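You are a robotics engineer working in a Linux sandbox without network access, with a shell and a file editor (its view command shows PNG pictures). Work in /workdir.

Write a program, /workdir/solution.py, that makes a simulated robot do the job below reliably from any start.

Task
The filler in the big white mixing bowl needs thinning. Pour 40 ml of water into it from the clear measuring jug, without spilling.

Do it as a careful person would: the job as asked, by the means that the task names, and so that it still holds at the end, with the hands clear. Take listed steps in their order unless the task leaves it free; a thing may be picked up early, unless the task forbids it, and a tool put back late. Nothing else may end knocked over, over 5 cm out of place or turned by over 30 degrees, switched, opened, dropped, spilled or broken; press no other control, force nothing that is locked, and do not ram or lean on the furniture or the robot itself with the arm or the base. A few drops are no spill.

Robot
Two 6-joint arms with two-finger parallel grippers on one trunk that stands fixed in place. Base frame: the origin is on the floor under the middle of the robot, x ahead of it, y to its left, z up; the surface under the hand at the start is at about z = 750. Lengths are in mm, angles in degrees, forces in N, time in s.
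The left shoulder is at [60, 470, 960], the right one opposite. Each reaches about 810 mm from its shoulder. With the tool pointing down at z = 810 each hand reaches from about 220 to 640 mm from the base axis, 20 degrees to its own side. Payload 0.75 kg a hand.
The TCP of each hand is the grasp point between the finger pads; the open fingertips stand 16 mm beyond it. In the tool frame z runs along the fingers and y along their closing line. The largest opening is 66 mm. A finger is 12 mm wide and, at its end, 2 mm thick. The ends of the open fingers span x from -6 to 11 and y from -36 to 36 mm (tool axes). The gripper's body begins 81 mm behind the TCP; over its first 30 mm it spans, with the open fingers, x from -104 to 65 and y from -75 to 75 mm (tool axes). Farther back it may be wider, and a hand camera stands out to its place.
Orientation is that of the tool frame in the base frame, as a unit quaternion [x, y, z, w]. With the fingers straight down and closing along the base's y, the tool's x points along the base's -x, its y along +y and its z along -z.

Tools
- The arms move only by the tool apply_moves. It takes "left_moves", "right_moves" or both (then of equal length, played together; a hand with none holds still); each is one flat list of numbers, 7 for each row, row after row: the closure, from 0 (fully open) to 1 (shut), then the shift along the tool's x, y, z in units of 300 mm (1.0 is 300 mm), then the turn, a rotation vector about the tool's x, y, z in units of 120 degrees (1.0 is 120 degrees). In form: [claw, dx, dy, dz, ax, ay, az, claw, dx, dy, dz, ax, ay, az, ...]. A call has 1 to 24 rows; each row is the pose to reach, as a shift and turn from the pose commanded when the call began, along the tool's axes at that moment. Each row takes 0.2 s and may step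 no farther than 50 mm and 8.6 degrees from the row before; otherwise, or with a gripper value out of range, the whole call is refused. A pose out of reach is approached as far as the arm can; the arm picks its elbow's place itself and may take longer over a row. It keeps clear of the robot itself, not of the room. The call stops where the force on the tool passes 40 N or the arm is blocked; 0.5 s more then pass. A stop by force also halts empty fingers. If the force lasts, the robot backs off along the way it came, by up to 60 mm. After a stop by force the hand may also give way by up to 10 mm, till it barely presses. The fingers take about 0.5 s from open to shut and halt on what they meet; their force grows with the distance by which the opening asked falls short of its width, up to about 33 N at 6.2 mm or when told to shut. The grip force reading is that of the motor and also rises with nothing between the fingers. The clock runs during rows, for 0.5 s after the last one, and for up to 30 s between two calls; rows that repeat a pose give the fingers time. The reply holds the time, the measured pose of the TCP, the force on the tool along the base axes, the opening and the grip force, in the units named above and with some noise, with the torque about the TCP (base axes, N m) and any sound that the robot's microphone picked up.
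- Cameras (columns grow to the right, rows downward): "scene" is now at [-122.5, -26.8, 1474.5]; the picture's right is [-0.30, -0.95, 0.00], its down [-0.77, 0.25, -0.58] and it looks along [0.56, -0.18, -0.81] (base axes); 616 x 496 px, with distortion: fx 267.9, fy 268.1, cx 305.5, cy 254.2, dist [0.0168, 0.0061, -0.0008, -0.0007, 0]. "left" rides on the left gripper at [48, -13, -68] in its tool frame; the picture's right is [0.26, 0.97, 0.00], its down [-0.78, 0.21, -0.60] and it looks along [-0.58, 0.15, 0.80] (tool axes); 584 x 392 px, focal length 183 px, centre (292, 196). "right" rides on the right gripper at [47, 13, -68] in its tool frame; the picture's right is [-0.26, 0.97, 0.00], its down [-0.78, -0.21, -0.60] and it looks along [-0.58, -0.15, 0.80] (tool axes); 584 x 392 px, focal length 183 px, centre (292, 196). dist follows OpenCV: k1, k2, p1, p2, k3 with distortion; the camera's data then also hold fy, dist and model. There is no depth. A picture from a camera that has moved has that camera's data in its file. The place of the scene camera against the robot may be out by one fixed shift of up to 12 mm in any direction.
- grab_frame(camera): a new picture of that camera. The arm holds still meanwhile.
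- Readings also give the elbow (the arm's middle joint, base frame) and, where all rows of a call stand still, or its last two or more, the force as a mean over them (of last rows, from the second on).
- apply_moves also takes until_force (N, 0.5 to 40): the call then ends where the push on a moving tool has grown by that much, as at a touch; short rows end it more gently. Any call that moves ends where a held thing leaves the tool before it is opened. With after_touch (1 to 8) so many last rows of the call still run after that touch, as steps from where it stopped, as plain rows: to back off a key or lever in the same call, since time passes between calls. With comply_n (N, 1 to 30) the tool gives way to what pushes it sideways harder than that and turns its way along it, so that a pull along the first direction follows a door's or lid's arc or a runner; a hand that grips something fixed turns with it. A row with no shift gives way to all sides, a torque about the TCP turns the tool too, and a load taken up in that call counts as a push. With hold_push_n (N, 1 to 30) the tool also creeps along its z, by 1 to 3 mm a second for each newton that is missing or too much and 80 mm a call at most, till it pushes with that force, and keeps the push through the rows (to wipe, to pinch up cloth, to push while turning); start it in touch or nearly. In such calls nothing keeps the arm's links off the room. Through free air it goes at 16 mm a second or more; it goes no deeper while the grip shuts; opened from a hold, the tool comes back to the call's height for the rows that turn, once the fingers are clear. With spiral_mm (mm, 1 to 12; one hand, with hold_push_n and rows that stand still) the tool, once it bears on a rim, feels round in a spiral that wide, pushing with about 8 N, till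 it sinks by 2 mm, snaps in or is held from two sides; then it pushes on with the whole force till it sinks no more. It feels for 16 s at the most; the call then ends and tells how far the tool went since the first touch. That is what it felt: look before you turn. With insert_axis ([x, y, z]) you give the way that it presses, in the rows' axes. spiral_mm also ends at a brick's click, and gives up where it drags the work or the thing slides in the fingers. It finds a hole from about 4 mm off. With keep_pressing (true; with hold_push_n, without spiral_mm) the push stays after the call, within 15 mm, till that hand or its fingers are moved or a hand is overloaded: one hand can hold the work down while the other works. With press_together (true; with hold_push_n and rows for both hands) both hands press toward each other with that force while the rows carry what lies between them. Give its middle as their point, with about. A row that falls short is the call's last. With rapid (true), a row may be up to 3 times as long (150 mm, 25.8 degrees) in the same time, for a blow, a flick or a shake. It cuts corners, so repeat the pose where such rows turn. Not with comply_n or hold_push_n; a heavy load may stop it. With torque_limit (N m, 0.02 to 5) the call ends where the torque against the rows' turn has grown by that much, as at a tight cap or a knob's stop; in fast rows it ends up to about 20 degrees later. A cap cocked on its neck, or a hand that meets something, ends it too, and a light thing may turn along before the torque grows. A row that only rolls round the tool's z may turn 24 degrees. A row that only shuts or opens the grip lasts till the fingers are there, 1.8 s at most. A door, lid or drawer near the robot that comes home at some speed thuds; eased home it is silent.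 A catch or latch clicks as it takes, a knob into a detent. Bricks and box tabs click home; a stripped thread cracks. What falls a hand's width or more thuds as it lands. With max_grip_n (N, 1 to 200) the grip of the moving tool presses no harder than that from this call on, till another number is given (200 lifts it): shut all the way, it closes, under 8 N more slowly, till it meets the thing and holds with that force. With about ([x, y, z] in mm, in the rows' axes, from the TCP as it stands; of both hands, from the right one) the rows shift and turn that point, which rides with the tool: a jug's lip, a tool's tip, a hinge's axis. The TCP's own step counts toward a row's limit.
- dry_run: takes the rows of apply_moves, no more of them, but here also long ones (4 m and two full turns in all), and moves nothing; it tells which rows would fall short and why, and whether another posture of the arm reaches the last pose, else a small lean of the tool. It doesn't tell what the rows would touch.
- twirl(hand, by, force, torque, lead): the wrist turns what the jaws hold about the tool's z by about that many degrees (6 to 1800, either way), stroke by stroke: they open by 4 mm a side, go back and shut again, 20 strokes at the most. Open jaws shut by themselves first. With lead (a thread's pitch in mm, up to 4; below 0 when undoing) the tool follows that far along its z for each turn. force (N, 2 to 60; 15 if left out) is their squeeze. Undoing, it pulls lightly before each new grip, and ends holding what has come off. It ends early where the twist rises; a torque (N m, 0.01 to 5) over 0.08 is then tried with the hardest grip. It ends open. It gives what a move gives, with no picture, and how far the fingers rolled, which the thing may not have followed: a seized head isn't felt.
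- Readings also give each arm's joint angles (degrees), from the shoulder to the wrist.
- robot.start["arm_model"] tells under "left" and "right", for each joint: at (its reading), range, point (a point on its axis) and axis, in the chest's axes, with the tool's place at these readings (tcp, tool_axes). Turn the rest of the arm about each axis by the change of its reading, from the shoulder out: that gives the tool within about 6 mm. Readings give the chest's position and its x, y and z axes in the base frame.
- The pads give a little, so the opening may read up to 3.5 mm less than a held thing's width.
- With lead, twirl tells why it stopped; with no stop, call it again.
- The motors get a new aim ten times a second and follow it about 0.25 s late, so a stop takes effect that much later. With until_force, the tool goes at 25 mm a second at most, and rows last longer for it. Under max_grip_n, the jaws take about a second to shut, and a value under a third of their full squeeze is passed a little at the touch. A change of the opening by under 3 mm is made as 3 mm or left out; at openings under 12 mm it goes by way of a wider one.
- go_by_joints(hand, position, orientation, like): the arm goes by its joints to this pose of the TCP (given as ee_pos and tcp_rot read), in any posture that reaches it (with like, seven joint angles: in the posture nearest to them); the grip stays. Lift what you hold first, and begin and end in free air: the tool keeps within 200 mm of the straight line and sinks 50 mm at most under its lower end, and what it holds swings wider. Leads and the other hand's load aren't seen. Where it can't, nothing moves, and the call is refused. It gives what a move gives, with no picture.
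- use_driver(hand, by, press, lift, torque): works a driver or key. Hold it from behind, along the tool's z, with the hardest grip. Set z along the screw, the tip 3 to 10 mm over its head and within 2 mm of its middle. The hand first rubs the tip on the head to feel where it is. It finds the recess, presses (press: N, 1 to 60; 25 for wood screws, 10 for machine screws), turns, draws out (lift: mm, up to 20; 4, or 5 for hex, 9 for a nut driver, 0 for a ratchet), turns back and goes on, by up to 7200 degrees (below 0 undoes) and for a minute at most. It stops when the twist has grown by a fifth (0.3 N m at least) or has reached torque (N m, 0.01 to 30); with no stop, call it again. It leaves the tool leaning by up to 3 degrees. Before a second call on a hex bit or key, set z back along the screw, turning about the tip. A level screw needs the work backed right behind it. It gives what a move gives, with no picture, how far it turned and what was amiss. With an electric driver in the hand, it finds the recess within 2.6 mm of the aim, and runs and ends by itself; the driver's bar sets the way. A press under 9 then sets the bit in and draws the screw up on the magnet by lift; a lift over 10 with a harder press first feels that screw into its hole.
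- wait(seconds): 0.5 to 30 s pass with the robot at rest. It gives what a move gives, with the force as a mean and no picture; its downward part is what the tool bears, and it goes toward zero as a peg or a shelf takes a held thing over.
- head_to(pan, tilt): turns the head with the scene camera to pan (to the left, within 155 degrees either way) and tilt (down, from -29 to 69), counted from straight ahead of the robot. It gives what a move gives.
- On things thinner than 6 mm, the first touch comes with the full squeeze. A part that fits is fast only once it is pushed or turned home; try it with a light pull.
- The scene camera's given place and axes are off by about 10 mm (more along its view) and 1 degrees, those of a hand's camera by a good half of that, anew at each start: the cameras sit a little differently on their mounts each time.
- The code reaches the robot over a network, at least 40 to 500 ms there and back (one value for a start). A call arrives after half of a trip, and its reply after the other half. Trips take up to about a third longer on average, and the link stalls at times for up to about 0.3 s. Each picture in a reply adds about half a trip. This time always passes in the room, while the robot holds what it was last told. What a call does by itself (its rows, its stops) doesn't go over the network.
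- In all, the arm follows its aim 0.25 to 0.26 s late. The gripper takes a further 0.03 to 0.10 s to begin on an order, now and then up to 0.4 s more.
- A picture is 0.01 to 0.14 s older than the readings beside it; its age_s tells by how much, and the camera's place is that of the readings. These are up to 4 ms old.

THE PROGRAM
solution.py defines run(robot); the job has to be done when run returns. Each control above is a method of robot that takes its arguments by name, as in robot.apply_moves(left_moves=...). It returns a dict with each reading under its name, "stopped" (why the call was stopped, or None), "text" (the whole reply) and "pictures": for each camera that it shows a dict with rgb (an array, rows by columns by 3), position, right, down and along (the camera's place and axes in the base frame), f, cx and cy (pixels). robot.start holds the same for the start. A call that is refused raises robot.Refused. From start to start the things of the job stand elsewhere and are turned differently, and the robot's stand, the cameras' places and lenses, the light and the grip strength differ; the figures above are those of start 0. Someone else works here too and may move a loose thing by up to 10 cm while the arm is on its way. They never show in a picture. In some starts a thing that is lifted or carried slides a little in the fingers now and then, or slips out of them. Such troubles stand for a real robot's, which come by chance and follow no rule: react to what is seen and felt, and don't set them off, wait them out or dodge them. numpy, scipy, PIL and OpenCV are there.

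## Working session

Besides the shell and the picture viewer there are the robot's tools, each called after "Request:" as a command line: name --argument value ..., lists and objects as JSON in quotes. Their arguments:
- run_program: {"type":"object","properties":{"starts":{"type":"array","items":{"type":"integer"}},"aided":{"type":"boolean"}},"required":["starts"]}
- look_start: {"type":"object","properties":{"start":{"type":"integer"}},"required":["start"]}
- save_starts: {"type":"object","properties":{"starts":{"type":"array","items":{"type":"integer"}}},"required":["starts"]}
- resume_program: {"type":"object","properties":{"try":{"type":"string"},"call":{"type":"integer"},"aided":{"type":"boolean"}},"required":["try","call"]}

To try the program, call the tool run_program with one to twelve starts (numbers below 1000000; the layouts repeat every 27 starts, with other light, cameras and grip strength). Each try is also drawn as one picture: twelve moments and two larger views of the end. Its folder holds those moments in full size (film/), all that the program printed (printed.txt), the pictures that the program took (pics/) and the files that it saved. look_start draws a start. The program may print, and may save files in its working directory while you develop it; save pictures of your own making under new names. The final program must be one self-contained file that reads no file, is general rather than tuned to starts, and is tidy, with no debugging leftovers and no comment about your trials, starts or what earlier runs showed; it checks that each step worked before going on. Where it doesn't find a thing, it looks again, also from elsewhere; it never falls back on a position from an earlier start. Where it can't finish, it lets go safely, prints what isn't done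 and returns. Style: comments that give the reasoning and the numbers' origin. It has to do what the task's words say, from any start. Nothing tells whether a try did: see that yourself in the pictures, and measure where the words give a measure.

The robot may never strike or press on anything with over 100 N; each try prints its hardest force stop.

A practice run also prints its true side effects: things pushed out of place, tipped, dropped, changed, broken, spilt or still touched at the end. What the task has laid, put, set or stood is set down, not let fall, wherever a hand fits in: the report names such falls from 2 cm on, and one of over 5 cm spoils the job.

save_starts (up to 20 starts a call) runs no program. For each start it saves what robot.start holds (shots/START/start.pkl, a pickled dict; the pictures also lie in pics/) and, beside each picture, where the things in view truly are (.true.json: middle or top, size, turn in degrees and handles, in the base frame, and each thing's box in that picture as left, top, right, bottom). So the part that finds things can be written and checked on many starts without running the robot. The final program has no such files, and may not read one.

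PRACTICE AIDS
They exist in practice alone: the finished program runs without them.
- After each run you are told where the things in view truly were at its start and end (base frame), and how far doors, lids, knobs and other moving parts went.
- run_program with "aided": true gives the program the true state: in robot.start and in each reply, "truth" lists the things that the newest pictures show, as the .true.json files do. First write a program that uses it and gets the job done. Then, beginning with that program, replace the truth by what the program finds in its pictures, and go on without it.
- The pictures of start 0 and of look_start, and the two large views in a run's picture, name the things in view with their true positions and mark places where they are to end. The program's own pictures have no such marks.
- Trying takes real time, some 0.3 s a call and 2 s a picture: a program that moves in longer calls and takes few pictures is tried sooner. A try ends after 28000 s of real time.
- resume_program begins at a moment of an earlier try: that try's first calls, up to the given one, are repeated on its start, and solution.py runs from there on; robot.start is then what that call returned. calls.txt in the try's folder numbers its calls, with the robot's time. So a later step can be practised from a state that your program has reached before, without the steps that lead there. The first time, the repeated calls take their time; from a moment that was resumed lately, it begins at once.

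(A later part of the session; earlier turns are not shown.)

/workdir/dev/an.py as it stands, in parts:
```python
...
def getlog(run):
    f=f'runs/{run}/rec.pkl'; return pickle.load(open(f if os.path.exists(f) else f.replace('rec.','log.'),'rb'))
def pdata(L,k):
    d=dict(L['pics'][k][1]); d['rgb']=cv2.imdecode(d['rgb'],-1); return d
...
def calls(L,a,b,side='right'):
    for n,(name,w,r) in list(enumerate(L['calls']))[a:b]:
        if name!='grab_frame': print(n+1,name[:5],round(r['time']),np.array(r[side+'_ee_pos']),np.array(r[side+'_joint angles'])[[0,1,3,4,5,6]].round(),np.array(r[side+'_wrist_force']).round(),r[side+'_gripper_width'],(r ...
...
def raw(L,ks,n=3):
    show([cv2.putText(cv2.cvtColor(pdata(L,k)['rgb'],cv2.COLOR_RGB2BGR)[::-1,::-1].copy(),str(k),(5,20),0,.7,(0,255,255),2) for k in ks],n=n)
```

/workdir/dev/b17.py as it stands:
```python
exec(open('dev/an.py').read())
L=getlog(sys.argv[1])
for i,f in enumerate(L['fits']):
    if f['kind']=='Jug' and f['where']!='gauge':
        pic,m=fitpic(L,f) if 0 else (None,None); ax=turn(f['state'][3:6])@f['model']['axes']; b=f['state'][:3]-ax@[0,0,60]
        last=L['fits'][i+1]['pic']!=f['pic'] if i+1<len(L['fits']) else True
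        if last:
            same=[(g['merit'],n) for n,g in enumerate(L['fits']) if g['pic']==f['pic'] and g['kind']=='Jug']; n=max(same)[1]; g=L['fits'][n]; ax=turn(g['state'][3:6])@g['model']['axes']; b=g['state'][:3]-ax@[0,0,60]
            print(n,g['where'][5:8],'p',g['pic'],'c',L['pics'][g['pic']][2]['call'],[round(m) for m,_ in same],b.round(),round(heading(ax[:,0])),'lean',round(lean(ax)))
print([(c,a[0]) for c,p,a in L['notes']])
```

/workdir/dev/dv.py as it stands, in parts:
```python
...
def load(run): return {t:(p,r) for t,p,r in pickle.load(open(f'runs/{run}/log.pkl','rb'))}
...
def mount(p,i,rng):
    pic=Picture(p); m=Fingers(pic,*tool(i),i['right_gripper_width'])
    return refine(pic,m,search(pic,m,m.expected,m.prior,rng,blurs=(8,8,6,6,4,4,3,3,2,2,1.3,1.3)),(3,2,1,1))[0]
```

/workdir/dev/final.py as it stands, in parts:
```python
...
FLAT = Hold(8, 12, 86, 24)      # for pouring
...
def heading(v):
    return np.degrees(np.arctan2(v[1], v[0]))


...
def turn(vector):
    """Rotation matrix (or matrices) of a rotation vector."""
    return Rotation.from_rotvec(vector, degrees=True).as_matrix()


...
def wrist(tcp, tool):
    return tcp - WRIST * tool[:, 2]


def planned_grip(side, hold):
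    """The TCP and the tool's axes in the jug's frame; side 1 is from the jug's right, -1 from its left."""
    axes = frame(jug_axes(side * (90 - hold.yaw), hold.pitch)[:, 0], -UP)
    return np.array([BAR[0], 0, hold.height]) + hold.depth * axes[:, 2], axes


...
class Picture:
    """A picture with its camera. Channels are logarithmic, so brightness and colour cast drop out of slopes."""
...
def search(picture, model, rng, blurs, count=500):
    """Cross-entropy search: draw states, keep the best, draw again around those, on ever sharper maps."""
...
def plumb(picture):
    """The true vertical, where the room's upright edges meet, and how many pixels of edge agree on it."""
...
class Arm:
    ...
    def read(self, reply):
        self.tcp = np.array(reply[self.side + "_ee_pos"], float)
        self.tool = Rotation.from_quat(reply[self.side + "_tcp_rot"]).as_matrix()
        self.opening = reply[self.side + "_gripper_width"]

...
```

View /workdir/runs/051_start579/film.png

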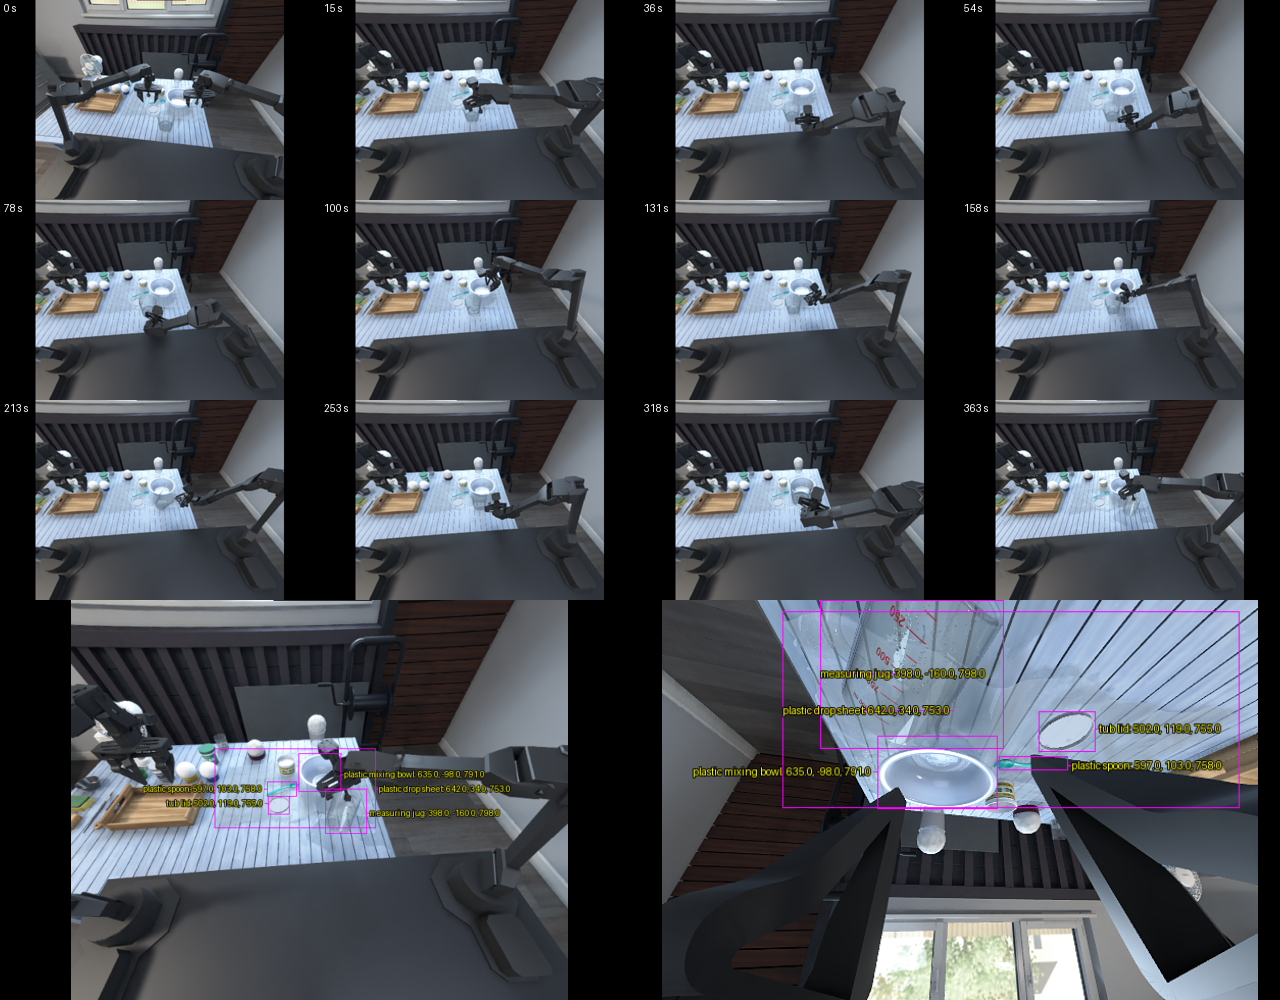

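View /workdir/runs/051_start567/film.png

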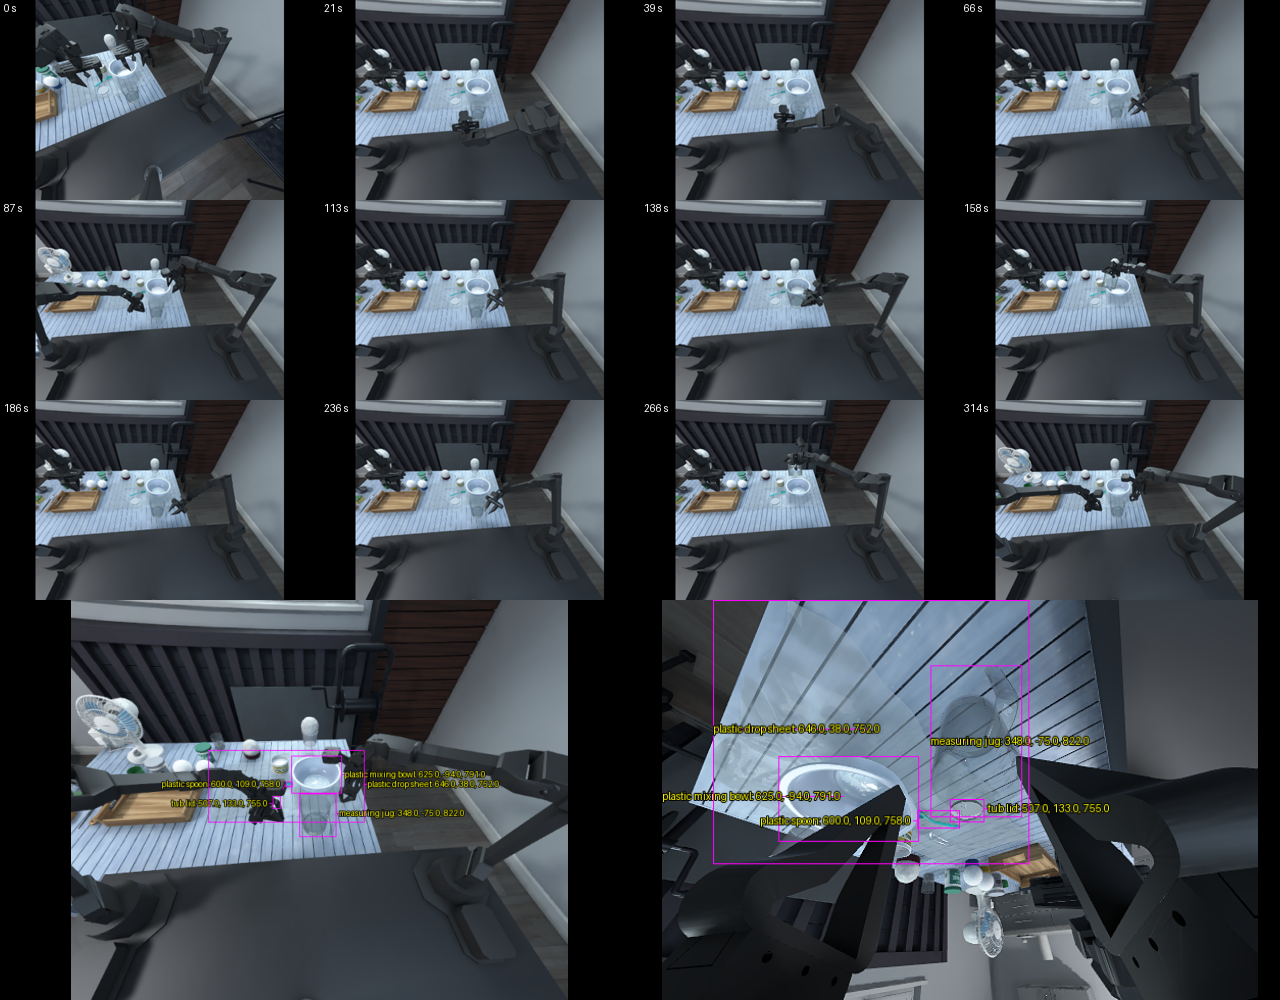

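```bash
cd /workdir; python3 dev/b17.py 051_start579; python3 - <<'E'
exec(open('dev/an.py').read())
L=getlog('051_start579')
for c,p,a in L['notes']:
    if a[0]=='stand': print(c,a[1:])
calls(L,22,152)
E
```

```text
3 abo p 1 c 5 [53, 82, 56, 60, 57] [299.   5. 743.] 87 lean 6
7 esi p 2 c 8 [52, 52, 52, 24, 22, 23, 24, 51] [329. -34. 728.] 83 lean 5
15 esi p 3 c 12 [32] [337. -27. 734.] 83 lean 4
16 esi p 4 c 15 [32] [336. -26. 735.] 83 lean 4
18 abo p 6 c 43 [32, 53, 40, 36, 37] [386.  13. 770.] 134 lean 5
22 esi p 7 c 47 [57, 57, 57, 28, 29, 30, 17, 57] [424. -24. 758.] 130 lean 2
30 esi p 8 c 52 [34] [428. -25. 759.] 130 lean 1
31 esi p 9 c 57 [31] [427. -24. 758.] 130 lean 1
32 esi p 10 c 62 [32] [427. -24. 757.] 130 lean 1
33 abo p 11 c 76 [7] [500.  39. 751.] 1 lean 3
34 abo p 12 c 78 [8] [512. -39. 746.] 1 lean 2
36 abo p 13 c 80 [42, 59, 45, 48, 46] [414. -53. 743.] 126 lean 4
78 esi p 14 c 84 [12, 18, 18, 18, 12, 15, 14, 18, 5, 7, 9, 13, 13, 7, 9, 13, 12, 13, 12, 10, 7, 9, 2, 16, 18, 18, 14, 10, 10, 6, 10, 16, 16, 16, 13, 12, 9, 10, 21, 17, 12, 14, 17] [517. -23. 738.] 123 lean 2
84 abo p 15 c 93 [31, 51, 39, 37, 36] [440. -41. 767.] 93 lean 5
88 esi p 16 c 97 [56, 56, 56, 22, 22, 17, 13, 56] [ 455. -102.  735.] 89 lean 3
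96 esi p 17 c 102 [31] [461. -91. 741.] 90 lean 3
97 esi p 18 c 106 [31] [460. -91. 742.] 90 lean 3
98 abo p 20 c 148 [13] [465. -33. 736.] -1 lean 5
99 abo p 21 c 150 [9] [468. -64. 750.] 1 lean 3
[(6, 'stand'), (28, 'grip'), (35, 'touch'), (67, 'grip'), (94, 'stand'), (129, 'grip'), (140, 'touch')]
6 (array([358.6,  -0.7, 750. ]), 44)
94 (array([358.6,  -0.7, 750. ]), 44)
23 apply 54 [ 357.4 -116.6  823.6] [  72.   36.  118. -101.   61.  151.] [ -4. -10.   7.] 16.1 
24 apply 56 [ 358.7 -114.   822.3] [  72.   37.  117. -101.   60.  151.] [ -4. -10.   6.] 16.1 
25 apply 58 [ 360.1 -114.1  822.7] [  71.   37.  117. -101.   60.  151.] [-4. -8.  7.] 4.6 
26 apply 60 [ 360.  -113.4  821.8] [  71.   37.  117. -101.   60.  151.] [-2. -2.  5.] 16.3 
27 apply 62 [ 364.4 -114.1  819.9] [  71.   37.  117. -102.   60.  151.] [-5. -9.  6.] 16.3 
28 apply 63 [ 365.4 -113.7  820. ] [  70.   37.  116. -101.   60.  151.] [ -2. -10.   7.] 3.6 
29 apply 66 [ 364.4 -116.5  832.5] [ 70.  34. 117. -99.  59. 146.] [  2.  11. -16.] 3.1 
30 apply 69 [ 363.9 -113.6  976.7] [ 71.  13. 114. -83.  58. 117.] [  1.  -0. -13.] 3.4 
31 apply 72 [316.9 -81.3 993.8] [ 78.  35.  75. -62. 101. 118.] [ -2. -19.  -4.] 3.4 
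32 apply 75 [317.  -80.9 892. ] [ 78.  45.  79. -60.  95. 130.] [-1. -6.  2.] 3.4 
33 apply 78 [316.9 -82.  860.9] [ 78.  48.  79. -60.  93. 133.] [ -4. -16.   3.] 3.4 
34 apply 81 [318.2 -80.6 812.9] [ 78.  54.  77. -60.  91. 137.] [ 1.  4. -1.] 3.4 stopped in row 13 (right hand): the force on the t
36 apply 84 [318.3 -80.7 813.1] [ 78.  54.  77. -60.  91. 138.] [ 2. 10. -2.] 16.3 
37 apply 86 [307.1 -73.3 819.1] [ 80.  54.  76. -59.  92. 138.] [ -1. -14.   5.] 16.3 
38 apply 88 [307.1 -73.1 819.2] [ 80.  54.  76. -59.  92. 139.] [ 0. -1.  2.] 30.2 
39 apply 91 [265.5 -48.2 827.7] [ 84.  54.  70. -52.  95. 133.] [ 4. -9. -7.] 30.2 
40 apply 92 [265.2 -47.1 831.2] [ 84.  54.  69. -52.  96. 133.] [  6. -10.  -6.] 30.2 
41 apply 94 [304.1 -77.8 882.4] [ 79.  44.  79. -55.  93. 129.] [ 4. 20. -9.] 30.5 
42 apply 100 [ 435.8 -124.8  983.6] [ 36.  25.  71.  18.  76. -72.] [-17. -10.  -6.] 66.0 
43 apply 101 [ 436.  -124.7  983.5] [ 36.  25.  71.  18.  76. -72.] [-15. -10.  -5.] 66.0 
45 apply 108 [ 459.6 -149.8  959.3] [ 37.  16.  93.   6.  45. -10.] [16. 10.  2.] 30.0 
46 apply 112 [ 449.7 -154.9  906.3] [ 36.  14. 118.  81.   7. -86.] [ 8.  5. -5.] 30.0 
47 apply 116 [ 405.  -150.9  912.7] [  42.    9.  131.  175.   18. -175.] [11.  8. -6.] 30.0 
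49 apply 121 [ 440.6 -144.3  894.2] [  40.   17.  125.  175.   22. -175.] [-9. -5.  6.] 30.0 
50 apply 123 [ 448.  -139.3  885.7] [  40.   19.  124.  174.   23. -174.] [-9. -6.  6.] 30.0 
51 apply 125 [ 452.5 -136.2  881.4] [  40.   21.  123.  175.   25. -175.] [-9. -5.  6.] 30.0 
52 apply 126 [ 454.7 -135.5  879.5] [  40.   22.  123.  176.   26. -175.] [-8. -7.  7.] 30.0 
54 apply 129 [ 457.2 -132.8  882.2] [  40.   22.  122.  175.   26. -175.] [-10.  -6.   3.] 30.0 
55 apply 131 [ 459.4 -131.   878.5] [  40.   22.  121.  175.   26. -175.] [-8. -8.  5.] 30.0 
56 apply 133 [ 461.2 -129.7  879.1] [  40.   23.  121.  176.   26. -175.] [-9. -9.  4.] 30.0 
57 apply 134 [ 460.8 -128.9  878.2] [  40.   23.  121.  175.   26. -175.] [-6. -5.  6.] 30.0 
59 apply 137 [ 460.9 -126.7  877.9] [  40.   23.  120.  174.   25. -174.] [-11.  -8.   4.] 30.0 
60 apply 139 [ 462.1 -127.1  877.2] [  40.   23.  120.  175.   25. -175.] [-8. -8.  4.] 30.0 
61 apply 141 [ 461.9 -126.2  876.7] [  40.   23.  120.  176.   25. -176.] [-9. -8.  3.] 30.0 
62 apply 142 [ 462.4 -125.8  877.2] [  40.   23.  120.  176.   25. -176.] [-8. -8.  2.] 30.0 
64 apply 146 [ 476.2 -108.4  853. ] [  40.   30.  115.  176.   26. -176.] [-8. -8.  7.] 30.0 
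65 apply 148 [486.7 -94.5 839.4] [  41.   34.  110.  175.   26. -175.] [-8. -9.  5.] 30.0 
66 apply 149 [486.9 -94.2 839.5] [  41.   34.  110.  175.   26. -175.] [-8. -8.  5.] 30.0 
67 apply 151 [487.5 -94.1 837.4] [  41.   34.  110.  176.   26. -176.] [-7. -8.  7.] 8.4 
68 apply 153 [487.6 -93.9 837.6] [  41.   34.  110.  176.   26. -176.] [3. 4. 4.] 8.4 
69 apply 154 [487.4 -94.2 837.1] [  41.   34.  110.  176.   26. -176.] [0. 1. 1.] 15.6 
70 apply 158 [503.9 -54.7 834.9] [  34.   42.   94.  111.   32. -131.] [-12.  -7.   5.] 15.6 
71 apply 160 [504.3 -54.8 834.6] [  34.   42.   94.  110.   32. -131.] [-12.  -6.   6.] 30.5 
72 apply 163 [ 493.7 -110.9  833.7] [  28.   37.  103.  109.   37. -134.] [ 12.   8. -10.] 30.7 
73 apply 165 [ 489.3 -156.2  872.1] [  22.   29.  110.  102.   40. -131.] [11.  7. -9.] 30.7 
74 apply 167 [ 488.7 -155.6  900.4] [  22.   25.  109.   96.   40. -123.] [ -0.  -1. -10.] 30.5 
75 apply 170 [559.1 -46.3 987.7] [ 31.  35.  73.  66.  35. -81.] [-17.  -9.  -1.] 30.5 
76 apply 173 [477.9  11.3 955.7] [ 41.  60.  17.  28.  87. -70.] [-12. -11.  -1.] 65.5 
78 apply 177 [417.7 -24.9 954. ] [ 45.  28.  75.  21.  54. -35.] [16. 15.  0.] 65.5 
80 apply 182 [350.6 -11.9 967. ] [58. 21. 84. -2. 49. 28.] [10. 15. -1.] 65.5 
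82 apply 188 [496.9 -90.4 955.5] [ 37.  25.  84.  21.  38. -17.] [-13.  -9.   1.] 30.5 
83 apply 192 [ 479.5 -148.3  906. ] [  32.   24.  123.  159.   42. -158.] [ 6.  3. 13.] 31.0 
84 apply 197 [ 429.1 -206.9  896.9] [  33.   12.  137.  169.   33. -174.] [ 10.   6. -10.] 30.5 
86 apply 213 [ 427.7 -207.9  897.6] [  33.   11.  137.  169.   33. -174.] [ 4.  4. -5.] 15.6 
87 apply 216 [ 443.  -220.2  893.7] [  27.   14.  136.  156.   38. -169.] [-10.  -3.   7.] 15.6 
88 apply 218 [ 443.5 -220.   893.8] [  26.   14.  136.  155.   39. -169.] [-8. -3.  2.] 29.5 
89 apply 221 [ 417.2 -270.9  890.8] [  18.   10.  145.  146.   43. -166.] [10.  6. -9.] 29.5 
90 apply 223 [ 395.  -317.9  919.4] [   8.   -2.  151.  128.   41. -153.] [ 11.   1. -10.] 29.5 
91 apply 225 [ 393.8 -323.8  947.3] [   6.   -9.  149.  116.   37. -140.] [ -1.   0. -12.] 29.5 
92 apply 227 [ 483.9 -326.8 1029.8] [   4.   -5.  125.   88.   35. -108.] [-13.  -1.  -1.] 29.5 
93 apply 231 [ 481.8 -104.4  968.1] [ 35.  37.  54.  17.  81. -75.] [-20. -14.  -6.] 65.5 
95 apply 239 [ 399.6 -167.   985.7] [ 50.   7. 101. -24.  53.  54.] [10. 11. -1.] 29.5 
96 apply 244 [ 346.5 -205.8  928.8] [  66.    5.  139. -100.   52.  141.] [3. 1. 6.] 29.5 
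97 apply 247 [ 335.6 -173.2  909.8] [ 71.  12. 131. -90.  55. 136.] [ -3. -12.   3.] 29.5 
99 apply 253 [ 393.8 -178.2  856. ] [ 61.  24. 124. -94.  50. 139.] [-8. -8.  6.] 29.5 
100 apply 256 [ 420.2 -180.4  855.4] [ 57.  25. 120. -95.  48. 137.] [-7. -8.  6.] 29.5 
101 apply 257 [ 427.6 -187.3  852.8] [ 56.  25. 120. -96.  46. 137.] [ 3.  8. -3.] 29.5 
102 apply 259 [ 425.4 -194.7  852.6] [ 55.  24. 122. -96.  46. 137.] [  5.  12. -10.] 29.5 
104 apply 262 [ 430.4 -186.3  857.1] [ 55.  24. 121. -98.  45. 138.] [-4. -2. -5.] 29.5 
105 apply 264 [ 431.1 -184.7  858.7] [ 55.  24. 121. -99.  45. 139.] [ 5.  7. -9.] 29.5 
106 apply 266 [ 431.  -183.7  864.6] [ 55.  24. 121. -99.  45. 138.] [ 8.  8. -9.] 29.5 
108 apply 269 [ 452.  -174.4  858.8] [  53.   27.  117. -100.   45.  139.] [-8. -7.  5.] 29.5 
109 apply 272 [ 480.3 -161.7  842.9] [  47.   30.  116. -123.   36.  149.] [-10.  -7.   5.] 29.5 
110 apply 274 [ 483.1 -173.5  837.8] [  45.   30.  118. -127.   36.  151.] [3. 5. 1.] 29.5 
111 apply 276 [ 482.5 -177.2  839. ] [  47.   34.  120. -136.   50.  162.] [4. 3. 5.] 29.5 
112 apply 278 [ 478.3 -180.9  833.5] [  47.   34.  121. -136.   50.  163.] [4. 2. 5.] 29.5 
113 apply 280 [ 478.4 -181.3  834.2] [  47.   34.  121. -136.   51.  163.] [2. 2. 7.] 15.6 
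114 apply 282 [ 486.3 -175.1  825.4] [  46.   36.  119. -137.   50.  162.] [-8. -6.  7.] 15.6 
115 apply 283 [ 491.1 -175.8  825.5] [  46.   36.  118. -137.   49.  162.] [-8. -7.  6.] 15.6 
116 apply 285 [ 492.4 -177.   825.7] [  46.   36.  118. -137.   49.  162.] [-7. -4.  4.] 15.6 
117 apply 287 [ 493.2 -177.3  825.7] [  46.   36.  118. -137.   49.  162.] [-4. -4.  5.] 6.7 
118 apply 289 [ 493.2 -177.9  825.6] [  46.   36.  118. -136.   49.  162.] [-5. -5.  4.] 16.6 
119 apply 290 [ 496.5 -174.5  822.3] [  46.   37.  117. -136.   49.  161.] [-8. -8.  6.] 16.6 
120 apply 292 [ 499.1 -175.6  822.9] [  45.   37.  116. -138.   48.  162.] [-2.  0.  3.] 16.6 
121 apply 293 [ 498.  -178.4  820.2] [  45.   37.  117. -137.   48.  162.] [ 4.  3. -3.] 16.6 
122 apply 295 [ 497.6 -178.2  820. ] [  45.   37.  117. -137.   48.  162.] [6. 5. 0.] 5.5 
123 apply 297 [ 497.4 -178.4  819.7] [  45.   37.  117. -137.   48.  162.] [ 5.  2. -1.] 15.6 
124 apply 299 [ 500.5 -175.5  822.2] [  45.   38.  116. -137.   48.  162.] [-8. -8.  6.] 15.6 
125 apply 300 [ 501.  -175.7  821.9] [  45.   38.  116. -137.   48.  162.] [-8. -7.  6.] 4.8 
126 apply 302 [ 501.2 -175.6  821.9] [  45.   38.  116. -137.   48.  162.] [-3. -4.  5.] 15.8 
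127 apply 304 [ 504.  -172.9  819.2] [  45.   38.  115. -137.   48.  162.] [-8. -7.  6.] 15.8 
128 apply 306 [ 507.8 -172.4  819.8] [  44.   39.  114. -138.   48.  161.] [-8. -6.  8.] 15.8 
129 apply 308 [ 508.4 -172.4  819.6] [  44.   39.  114. -138.   47.  162.] [-5. -4.  4.] 4.1 
130 apply 310 [ 508.8 -173.1  825.9] [  44.   37.  114. -135.   44.  157.] [ -0.  -1. -13.] 3.8 
131 apply 313 [ 534.7 -173.5  966.9] [  41.   19.  108. -108.   29.  122.] [ -0.   1. -13.] 3.8 
132 apply 318 [ 273.1 -163.1 1034.2] [ 82.  16.  99. -61. 102. 125.] [ -1. -15.  -4.] 3.8 
133 apply 321 [ 257.5 -160.1  934. ] [ 84.  27. 104. -57.  96. 141.] [1. 2. 4.] 3.8 
134 apply 325 [268.4 -87.  894.6] [ 84.  42.  84. -57.  98. 137.] [ -2. -17.  -0.] 3.8 
135 apply 327 [265.8 -88.6 868.3] [ 84.  46.  84. -57.  97. 140.] [ -1. -11.   3.] 3.8 
136 apply 330 [264.  -87.9 843.2] [ 84.  49.  83. -56.  96. 142.] [ 1.  3. -4.] 3.8 stopped in row 7 (right hand): the force on the to
137 apply 332 [264.3 -87.7 839.3] [ 84.  50.  83. -56.  96. 141.] [ 2.  6. -5.] 3.8 stopped in row 3 (right hand): the force on the to
138 apply 334 [264.6 -89.7 828.8] [ 84.  51.  83. -56.  95. 141.] [ 0. -8. -2.] 3.8 stopped in row 5 (right hand): the force on the to
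139 apply 336 [264.7 -90.4 825.5] [ 84.  51.  83. -56.  95. 141.] [ -1. -14.   4.] 3.8 
141 apply 338 [264.5 -89.8 824.9] [ 84.  51.  83. -56.  95. 142.] [ 0. -0.  2.] 15.8 
142 apply 340 [263.4 -90.5 828. ] [ 84.  51.  82. -56.  96. 142.] [ 2. -7. -5.] 15.8 
143 apply 342 [263.4 -90.3 828.4] [ 84.  51.  82. -56.  96. 142.] [ 4. -2. -6.] 29.8 
144 apply 343 [263.5 -90.4 828.7] [ 84.  51.  82. -56.  96. 141.] [ 3. -3. -5.] 29.8 
145 apply 345 [263.5 -90.2 828.9] [ 84.  51.  82. -56.  96. 141.] [ 3. -3. -5.] 29.8 
146 apply 347 [ 351.9 -154.   887.4] [ 72.  37.  97. -64.  87. 137.] [  4.  15. -10.] 30.0 
147 apply 353 [ 472.4 -156.5 1001.8] [ 33.  25.  68.  11.  77. -74.] [-17. -10.  -7.] 66.0 
148 apply 355 [ 472.9 -156.2 1002.2] [ 33.  25.  67.  11.  77. -74.] [-16.  -9.  -6.] 66.0 
150 apply 359 [ 406.9 -157.7  981.6] [ 42.  10.  94.   1.  56. -24.] [14. 12.  2.] 66.0 
152 apply 363 [ 352.6 -115.   983.5] [ 58.  10.  96. -20.  58.  41.] [2. 1. 1.] 66.0 
```

```bash
cd /workdir; python3 - <<'E'
exec(open('dev/an.py').read())
for run in ('051_start567','051_start588','051_start572'):
    L=getlog(run); print(run)
    prev=None; out=[]
    for n,(name,w,r) in enumerate(L['calls']):
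        o=r.get('right_gripper_width')
        if o is None or name=='grab_frame': continue
        if o<6 and (prev is None or abs(o-prev)>0.25): out.append(f"{n+1}:{r['time']:.0f}s z{r['right_ee_pos'][2]:.0f} j7={r['right_joint angles'][6]:.0f} o={o}"+(' '+str(r.get('sound')) if r.get('sound') else ''))
        if o>=6 and prev is not None and prev<6: out.append('|\n')
        if prev is None or abs(o-prev)>0.25: prev=o
    print(' ; '.join(out))
    print([(c,a[0]) for c,p,a in L['notes'] if a[0] in('grip','dip','touch')])
E
```

```text
051_start567
18:38s z829 j7=125 o=3.6 ; 19:40s z832 j7=124 o=2.9 ; 22:51s z1002 j7=-121 o=2.5 ; |
 ; 66:128s z837 j7=-156 o=3.8 ; |
 ; 70:133s z836 j7=-156 o=3.1 ; 71:135s z848 j7=-151 o=2.5 ; 73:142s z1140 j7=-55 o=2.1 ; 91:171s z1018 j7=-130 o=1.7 ; |
 ; 135:250s z837 j7=-155 o=3.8 ; |
 ; 138:254s z836 j7=-155 o=3.1 ; 139:255s z848 j7=-150 o=2.5 ; 140:258s z994 j7=-127 o=2.1 ; 148:272s z1082 j7=-48 o=1.3 ; |

[(18, 'grip'), (28, 'touch'), (70, 'grip'), (89, 'dip'), (96, 'touch'), (138, 'grip'), (155, 'touch')]
051_start588
22:40s z841 j7=112 o=3.7 ; 23:42s z841 j7=109 o=3.2 ; 25:49s z940 j7=100 o=3.9 ; |
 ; 74:137s z842 j7=-144 o=4.8 ; |
 ; 77:142s z842 j7=-143 o=3.7 ; 78:144s z849 j7=-140 o=3.0 ; 94:172s z1043 j7=-121 o=2.5 ; 95:174s z937 j7=-136 o=1.8 ; |
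 ; 137:249s z842 j7=-144 o=5.3 ; |
 ; 140:253s z843 j7=-143 o=4.1 ; |
 ; 143:258s z841 j7=-143 o=3.5 ; 144:260s z849 j7=-140 o=3.0 ; 145:262s z989 j7=-119 o=2.3 ; 146:266s z1115 j7=-56 o=1.8 ; 147:268s z1121 j7=-35 o=1.2 ; 151:277s z1043 j7=-122 o=0.9 ; |
 ; 194:353s z842 j7=-145 o=4.8 ; |
 ; 197:358s z841 j7=-144 o=3.9 ; |
 ; 200:362s z841 j7=-144 o=3.5 ; 201:364s z849 j7=-141 o=3.0 ; 217:392s z1042 j7=-121 o=2.5 ; |
 ; 260:470s z842 j7=-146 o=5.1 ; |
 ; 263:474s z841 j7=-146 o=3.9 ; |
 ; 266:479s z841 j7=-146 o=3.2 ; 269:487s z1120 j7=-57 o=1.6 ; |
 ; 326:587s z841 j7=-143 o=4.8 ; |
 ; 329:591s z841 j7=-142 o=3.9 ; |
 ; 332:595s z841 j7=-143 o=3.0 ; 349:626s z1042 j7=-122 o=2.3 ; |
 ; 392:703s z843 j7=-144 o=4.8 ; |
 ; 395:708s z841 j7=-144 o=3.9 ; |
 ; 398:712s z841 j7=-145 o=3.2 ; 414:738s z1147 j7=-61 o=2.5 ; 419:750s z843 j7=-146 o=2.1 ; |
 ; 458:820s z841 j7=-145 o=5.1 ; |
 ; 461:824s z841 j7=-145 o=3.9 ; |
 ; 464:829s z842 j7=-144 o=3.2 ; 467:838s z1119 j7=-58 o=2.3 ; 482:861s z936 j7=-136 o=1.6 ; |

[(22, 'grip'), (34, 'touch'), (77, 'grip'), (99, 'touch'), (143, 'grip'), (156, 'touch'), (200, 'grip'), (222, 'touch'), (266, 'grip'), (288, 'touch'), (332, 'grip'), (354, 'touch'), (398, 'grip'), (420, 'touch'), (464, 'grip'), (486, 'touch')]
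051_start572
23:49s z844 j7=163 o=4.3 ; |
 ; 26:54s z843 j7=163 o=4.2 ; |
 ; 29:59s z841 j7=163 o=3.8 ; |
 ; 32:64s z841 j7=163 o=3.7 ; 33:66s z852 j7=158 o=3.4 ; |
 ; 81:172s z829 j7=-150 o=4.3 ; |
 ; 84:178s z828 j7=-149 o=3.4 ; 85:180s z839 j7=-145 o=2.6 ; 86:184s z984 j7=-124 o=2.2 ; 100:209s z1074 j7=-44 o=1.9 ; 104:220s z1134 j7=-61 o=1.4 ; 106:227s z913 j7=-145 o=1.1 ; |
 ; 148:318s z830 j7=-155 o=4.0 ; |
 ; 151:323s z829 j7=-155 o=3.4 ; 152:325s z842 j7=-150 o=2.6 ; 153:328s z987 j7=-126 o=1.6 ; 154:333s z1141 j7=-56 o=1.3 ; 158:340s z1156 j7=-60 o=1.0 ; |
 ; 202:438s z830 j7=-155 o=4.5 ; |
 ; 206:444s z828 j7=-154 o=3.4 ; 207:447s z845 j7=-151 o=2.4 ; 208:450s z985 j7=-126 o=2.1 ; 209:455s z1140 j7=-55 o=1.6 ; 231:500s z840 j7=-156 o=1.3 ; |

[(32, 'grip'), (41, 'touch'), (84, 'grip'), (103, 'dip'), (110, 'touch'), (151, 'grip'), (165, 'touch'), (206, 'grip'), (225, 'dip'), (233, 'touch')]
```

```bash
cd /workdir; python3 - <<'E'
exec(open('dev/an.py').read())
import re,glob,collections
L=getlog('051_start579')
for n in (38,39,40,41,46,47,49,84,133,135,142,143,144,145):
    r=L['calls'][n-1][2]; R=Rotation.from_quat(r['right_tcp_rot']).as_matrix()
    t=r['text']; i=t.find('time')
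    print(n,round(heading(R[:,2])),round(np.degrees(np.arcsin(R[2,2]))),wrist(np.array(r['right_ee_pos']),R).round(),repr(t[:max(i,0)][:330]), [k for k in r if not k.startswith(('left','right'))] if n==39 else '')
print(L['calls'][38][2]['text'])
for f in sorted(glob.glob('runs/05[01]_start*/log.pkl')+glob.glob('runs/049_start*/log.pkl')):
    L=pickle.load(open(f,'rb')); 
    print(f[5:17],[(n+1) for n,(a,b,r) in enumerate(L['calls']) if re.search('short|reach|clear of|itself',r.get('text',''))])
E
```

```text
38 -33 -21 [151.  29. 892.] '' 
39 -35 -27 [119.  53. 918.] '' ['stopped', 'text', 'time', 'chest position', 'chest axes', 'head pan, tilt']
40 -35 -27 [119.  55. 921.] '' 
41 -34 -27 [158.  22. 974.] '' 
46 45 -42 [ 345. -261. 1040.] '' 
47 44 -32 [ 282. -269. 1017.] '' 
49 42 -30 [ 312. -260.  994.] '' 
84 39 -26 [ 290. -321.  985.] '' 
133 -33 -20 [ 100.  -58. 1002.] '' 
135 -33 -20 [109.  15. 937.] '' 
142 -34 -19 [108.  16. 894.] '' 
143 -34 -19 [108.  16. 895.] '' 
144 -34 -19 [108.  16. 895.] '' 
145 -34 -19 [108.  16. 895.] '' 
time: 90.8
left_ee_pos: [329.4, 380.4, 1091.0]
left_tcp_rot: [0.001, 1.0, -0.005, -0.003]
left_wrist_force: [0.8, -0.6, 1.5]
left_torque: [0.06, 0.12, 0.06]
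left_gripper_width: 66.0
left_grasp_force: 0.0
left_joint angles: [17.9, -14.0, 0.0, 99.1, 0.7, 95.0, 17.9]
left_elbow: [45.9, 475.0, 1266.1]
right_ee_pos: [265.5, -48.2, 827.7]
right_tcp_rot: [0.254, 0.813, -0.156, 0.5]
right_wrist_force: [3.8, -8.7, -6.9]
right_torque: [0.18, -0.13, 0.16]
right_gripper_width: 30.2
right_grasp_force: 0.1
right_joint angles: [83.6, 54.3, 0.0, 70.0, -52.2, 95.3, 133.0]
right_elbow: [90.9, -193.0, 1086.9]
right joints allow a turn about the tool's z of: [20.0, 0.0]
chest position: [0.0, -0.1, 959.9]
chest axes: [[1.0, 0.0, 0.0], [0.0, 1.0, 0.0], [0.0, 0.0, 1.0]]
head pan, tilt: [-4.0, 50.0]
049_start516 []
049_start518 []
049_start519 []
049_start520 []
049_start521 [57, 59, 60, 125, 127, 131, 137, 195, 199, 201, 203, 205]
049_start522 []
049_start525 [61]
049_start534 []
050_start545 []
050_start546 [60, 100, 103, 104, 105, 108, 109, 110, 113, 114, 120, 121]
050_start550 []
050_start552 []
050_start553 []
050_start555 []
050_start558 []
050_start559 []
050_start560 []
050_start561 []
050_start564 []
050_start566 []
051_start567 []
051_start572 []
051_start573 []
051_start575 []
051_start579 [40, 46, 49, 50, 51, 52, 55, 56, 57, 61, 62, 66, 68, 76, 138, 139, 142, 144, 145]
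051_start580 []
051_start582 []
051_start586 []
051_start587 []
051_start588 []
```

```bash
cd /workdir; python3 - <<'E'
exec(open('dev/an.py').read())
L=getlog('051_start588')
ks=[k for k,(c,d,s) in enumerate(L['pics']) if c=='right' and 80<=s['call']<=94]
print(ks)
for k,(c,d,s) in enumerate(L['pics']):
    if c=='right' and s['right_ee_pos'][2]>1000 and s['right_gripper_width']<5:
        p=Picture(pdata(L,k),5); mount=[f for f in L['fits'] if f['kind']=='Fingers'][0]['state']; p.axes=turn(mount[3:]).T@p.axes
        up,v=plumb(p); R=Rotation.from_quat(s['right_tcp_rot']).as_matrix(); ju=R@planned_grip(1,FLAT)[1][2]
        print(k,s['call'],round(v),np.degrees(up[:2]),round(np.degrees(np.arccos(ju[2])),1),round(np.degrees(np.arccos(up@ju)-np.arccos(ju[2])),2),end=' | ' if k%1 else '\n')
raw(L,ks[:6])
E
```

```text
[16, 17, 18, 19, 20]
16 83 220 [-1.2  1.1] 28.7 1.56
17 85 135 [0.1 1.1] 33.3 0.5
18 87 98 [-1.4  0.3] 37.8 1.37
19 89 85 [-1.   0.3] 43.9 1.01
20 91 289 [-0.7  0. ] 49.1 0.65
43 206 197 [-3.2  1.1] 29.5 3.37
44 208 171 [-2.9 -0.3] 34.0 2.48
45 210 124 [ 1.  -0.3] 36.5 -1.0
46 212 91 [-2.4 -5.1] 42.3 -0.32
47 214 185 [ 1.1 -0.1] 47.6 -1.04
59 272 250 [ 1.3 -3.3] 29.3 -2.6
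60 274 160 [-0.8 -2.3] 33.9 -0.32
61 276 110 [0.5 0.3] 40.0 -0.28
62 278 134 [-0.5 -0.2] 46.2 0.32
63 280 273 [-0.3  0.1] 51.1 0.33
75 338 181 [-0.3  0.7] 29.2 0.64
76 340 152 [-0.8 -2.8] 33.7 -0.49
77 342 99 [-0.3  0.1] 39.2 0.3
78 344 103 [-0.8  0. ] 45.3 0.69
79 346 282 [-0.7  0.3] 50.4 0.75
91 404 218 [0.3 0.9] 29.3 0.16
92 406 166 [-0.5 -2.2] 33.5 -0.54
93 408 86 [-1.7  0.5] 39.7 1.74
94 410 155 [-0.6  0.4] 45.6 0.7
95 412 254 [-1.1  0.4] 49.7 1.1
107 470 219 [-0.1  0.5] 29.1 0.37
108 472 126 [-0.7 -2.3] 34.0 -0.5
109 474 88 [ 4.3 -1.4] 39.2 -4.36
110 476 96 [-0.7  0.1] 45.8 0.6
111 478 281 [-0.7  0.1] 50.1 0.62
```

View /workdir/dev/m.png

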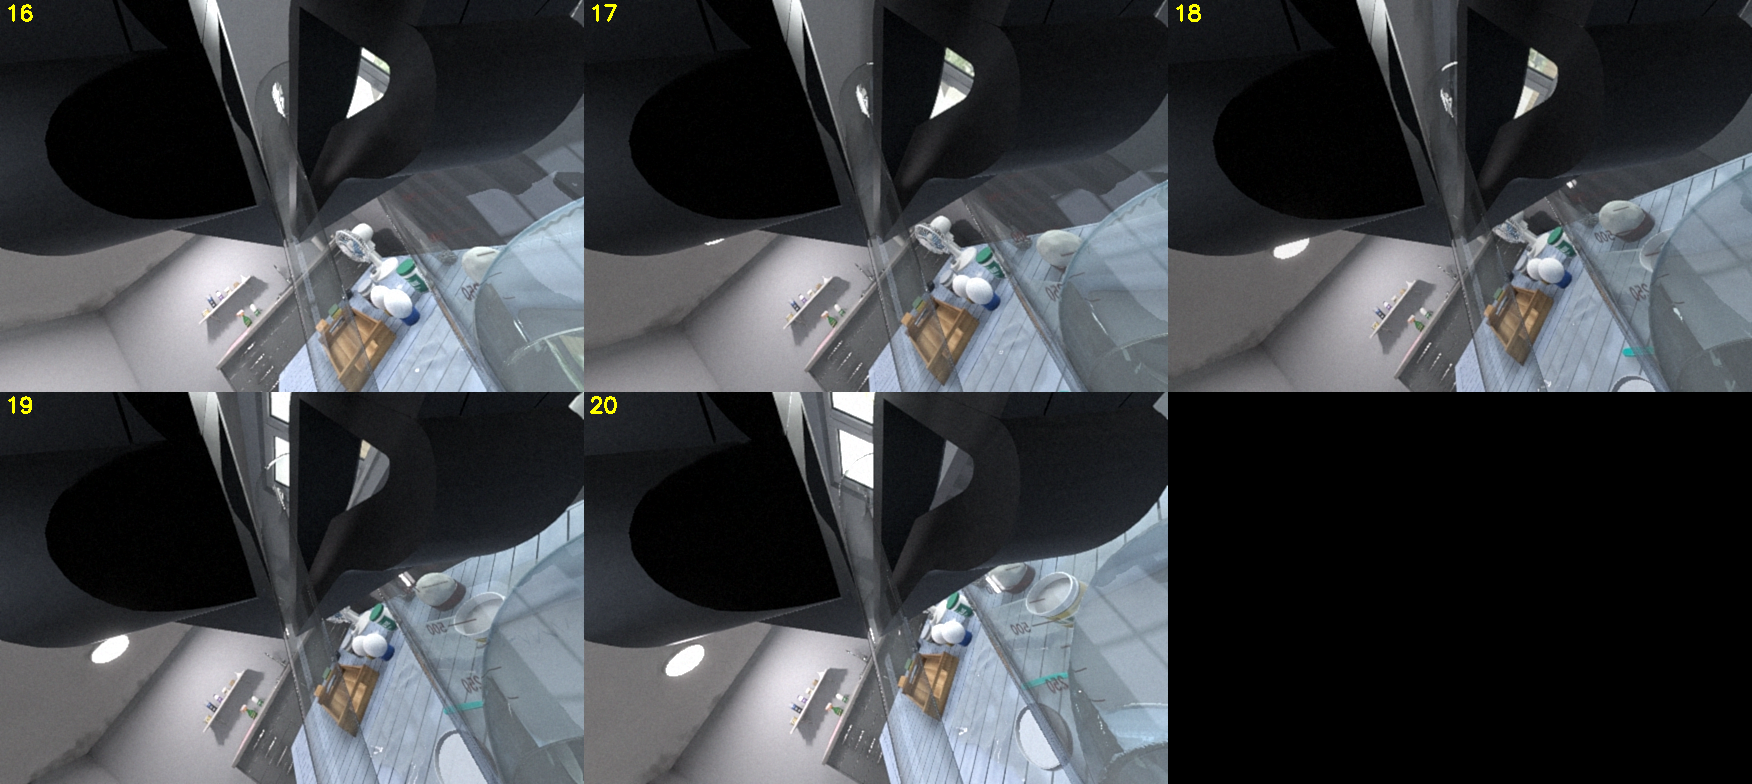

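```bash
cd /workdir; python3 - <<'E'
import pickle,re
for run,ns in (('051_start579',(40,46,49,66,76,138,142,144)),('049_start521',(57,59,60,125,131,137)),('050_start546',(60,100)),('049_start525',(61,))):
    L=pickle.load(open(f'runs/{run}/log.pkl','rb'))
    for n in ns:
        r=L['calls'][n-1][2]
        print(run,n,r['stopped'],[l for l in r['text'].split('\n') if re.search('short|reach|clear of|itself',l)],[k for k in r if not k.startswith(('left_','right_','chest','head','text','time','stopped'))])
E
sed -n 1062,1078p dev/final.py
```

```text
051_start579 40 None ["right hand out of reach, approached as far as the arm can: row 1 (row 1: the arm would meet the robot's body; short by 8.0 mm and 0.0 degrees)"] ['right hand out of reach, approached as far as the arm can', "right joints allow a turn about the tool's z of"]
051_start579 46 None ["right hand out of reach, approached as far as the arm can: row 10 (row 10: the arm can't take that pose from this posture; short by 4.0 mm and 1.0 degrees)"] ['right hand out of reach, approached as far as the arm can', "right joints allow a turn about the tool's z of"]
051_start579 49 None ['right hand out of reach, approached as far as the arm can: row 4 (row 4: joint 4, 6 at its end (1 is at the shoulder); short by 6.0 mm and 1.0 degrees)'] ['right hand out of reach, approached as far as the arm can', "right joints allow a turn about the tool's z of"]
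051_start579 66 None ['right hand out of reach, approached as far as the arm can: row 1 (row 1: joint 4, 6 at its end (1 is at the shoulder); short by 4.0 mm and 1.0 degrees)'] ['right hand out of reach, approached as far as the arm can', "right joints allow a turn about the tool's z of"]
051_start579 76 None ['right hand out of reach, approached as far as the arm can: row 10 (row 10: the arm is stretched; short by 4.0 mm and 5.0 degrees)'] ['right hand out of reach, approached as far as the arm can', "right joints allow a turn about the tool's z of"]
051_start579 138 stopped in row 5 (right hand): the force on the tool changed by as much as was asked (hand on the robot's body); the commanded pose now lies on the row's line, as far along as the tool got ["right hand out of reach, approached as far as the arm can: row 5 (row 5: the arm would meet the robot's body; short by 6.0 mm and 0.0 degrees)"] ['right hand out of reach, approached as far as the arm can', "right joints allow a turn about the tool's z of"]
051_start579 142 None ["right hand out of reach, approached as far as the arm can: row 3 (row 3: the arm would meet the robot's body; short by 4.0 mm and 0.0 degrees)"] ['right hand out of reach, approached as far as the arm can', "right joints allow a turn about the tool's z of"]
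051_start579 144 None ["right hand out of reach, approached as far as the arm can: row 1 (row 1: the arm would meet the robot's body; short by 8.0 mm and 1.0 degrees)"] ['right hand out of reach, approached as far as the arm can', "right joints allow a turn about the tool's z of"]
049_start521 57 None ["left hand out of reach, approached as far as the arm can: row 1 (row 1: the arm can't take that pose from this posture; short by 6.0 mm and 3.0 degrees)"] ['left hand out of reach, approached as far as the arm can', "left joints allow a turn about the tool's z of"]
049_start521 59 None ['left hand out of reach, approached as far as the arm can: row 3 (row 3: joint 4, 6 at its end (1 is at the shoulder); short by 25.0 mm and 4.0 degrees)'] ['left hand out of reach, approached as far as the arm can', "left joints allow a turn about the tool's z of"]
049_start521 60 None ['left hand out of reach, approached as far as the arm can: row 5 (row 5: joint 4 at its end (1 is at the shoulder); short by 13.0 mm and 3.0 degrees)'] ['left hand out of reach, approached as far as the arm can', "left joints allow a turn about the tool's z of"]
049_start521 125 None ['left hand out of reach, approached as far as the arm can: row 4 (row 4: joint 4 at its end (1 is at the shoulder); short by 4.0 mm and 2.0 degrees)'] ['left hand out of reach, approached as far as the arm can', "left joints allow a turn about the tool's z of"]
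049_start521 131 None ['left hand out of reach, approached as far as the arm can: row 1 (row 1: joint 4, 6 at its end (1 is at the shoulder); short by 11.0 mm and 5.0 degrees)'] ['left hand out of reach, approached as far as the arm can', "left joints allow a turn about the tool's z of"]
049_start521 137 None ['left hand out of reach, approached as far as the arm can: row 4 (row 4: joint 4, 6 at its end (1 is at the shoulder); short by 9.0 mm and 2.0 degrees)'] ['left hand out of reach, approached as far as the arm can', "left joints allow a turn about the tool's z of"]
050_start546 60 None ["right hand out of reach, approached as far as the arm can: row 5 (row 5: the arm would meet the robot's body; short by 9.0 mm and 1.0 degrees)"] ['right hand out of reach, approached as far as the arm can', "right joints allow a turn about the tool's z of"]
050_start546 100 None ["right hand out of reach, approached as far as the arm can: row 5 (row 5: the arm can't take that pose from this posture; short by 5.0 mm and 7.0 degrees)"] ['right hand out of reach, approached as far as the arm can', "right joints allow a turn about the tool's z of"]
049_start525 61 None ["left hand out of reach, approached as far as the arm can: row 1 (row 1: the arm can't take that pose from this posture; short by 8.0 mm and 3.0 degrees)"] ['left hand out of reach, approached as far as the arm can', "left joints allow a turn about the tool's z of"]
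        centre = wrist(*hand_pose(self.grip, lip - axes @ LIP, axes))
        tool = jug_axes(spout, tilt) @ self.grip[1]
        reach = np.clip(np.linalg.norm(centre - arm.shoulder) - 40, 535, 570)
        return arm.drawn_in(centre + WRIST * tool[:, 2], tool, reach)

    def tip(self, angles):
        """Tips the jug on by these angles, one a row, about the wrist's centre."""
        arm, axis = self.right, self.held()[1][:, 1]
        tools = [turn(angle * axis) @ arm.aim_tool for angle in angles]
        arm.play([(wrist(arm.aim_tcp, arm.aim_tool) + WRIST * tool[:, 2], tool) for tool in tools])

    def creep(self, tilt):
        """Tips the jug on to this tilt, by a degree a row at most, so that the water stays calm."""
        missing = max(tilt - self.tilt(), 1)
        self.tip([*np.linspace(0, missing, int(missing) + 2)[1:], missing])

    def bowl_moved(self):
```

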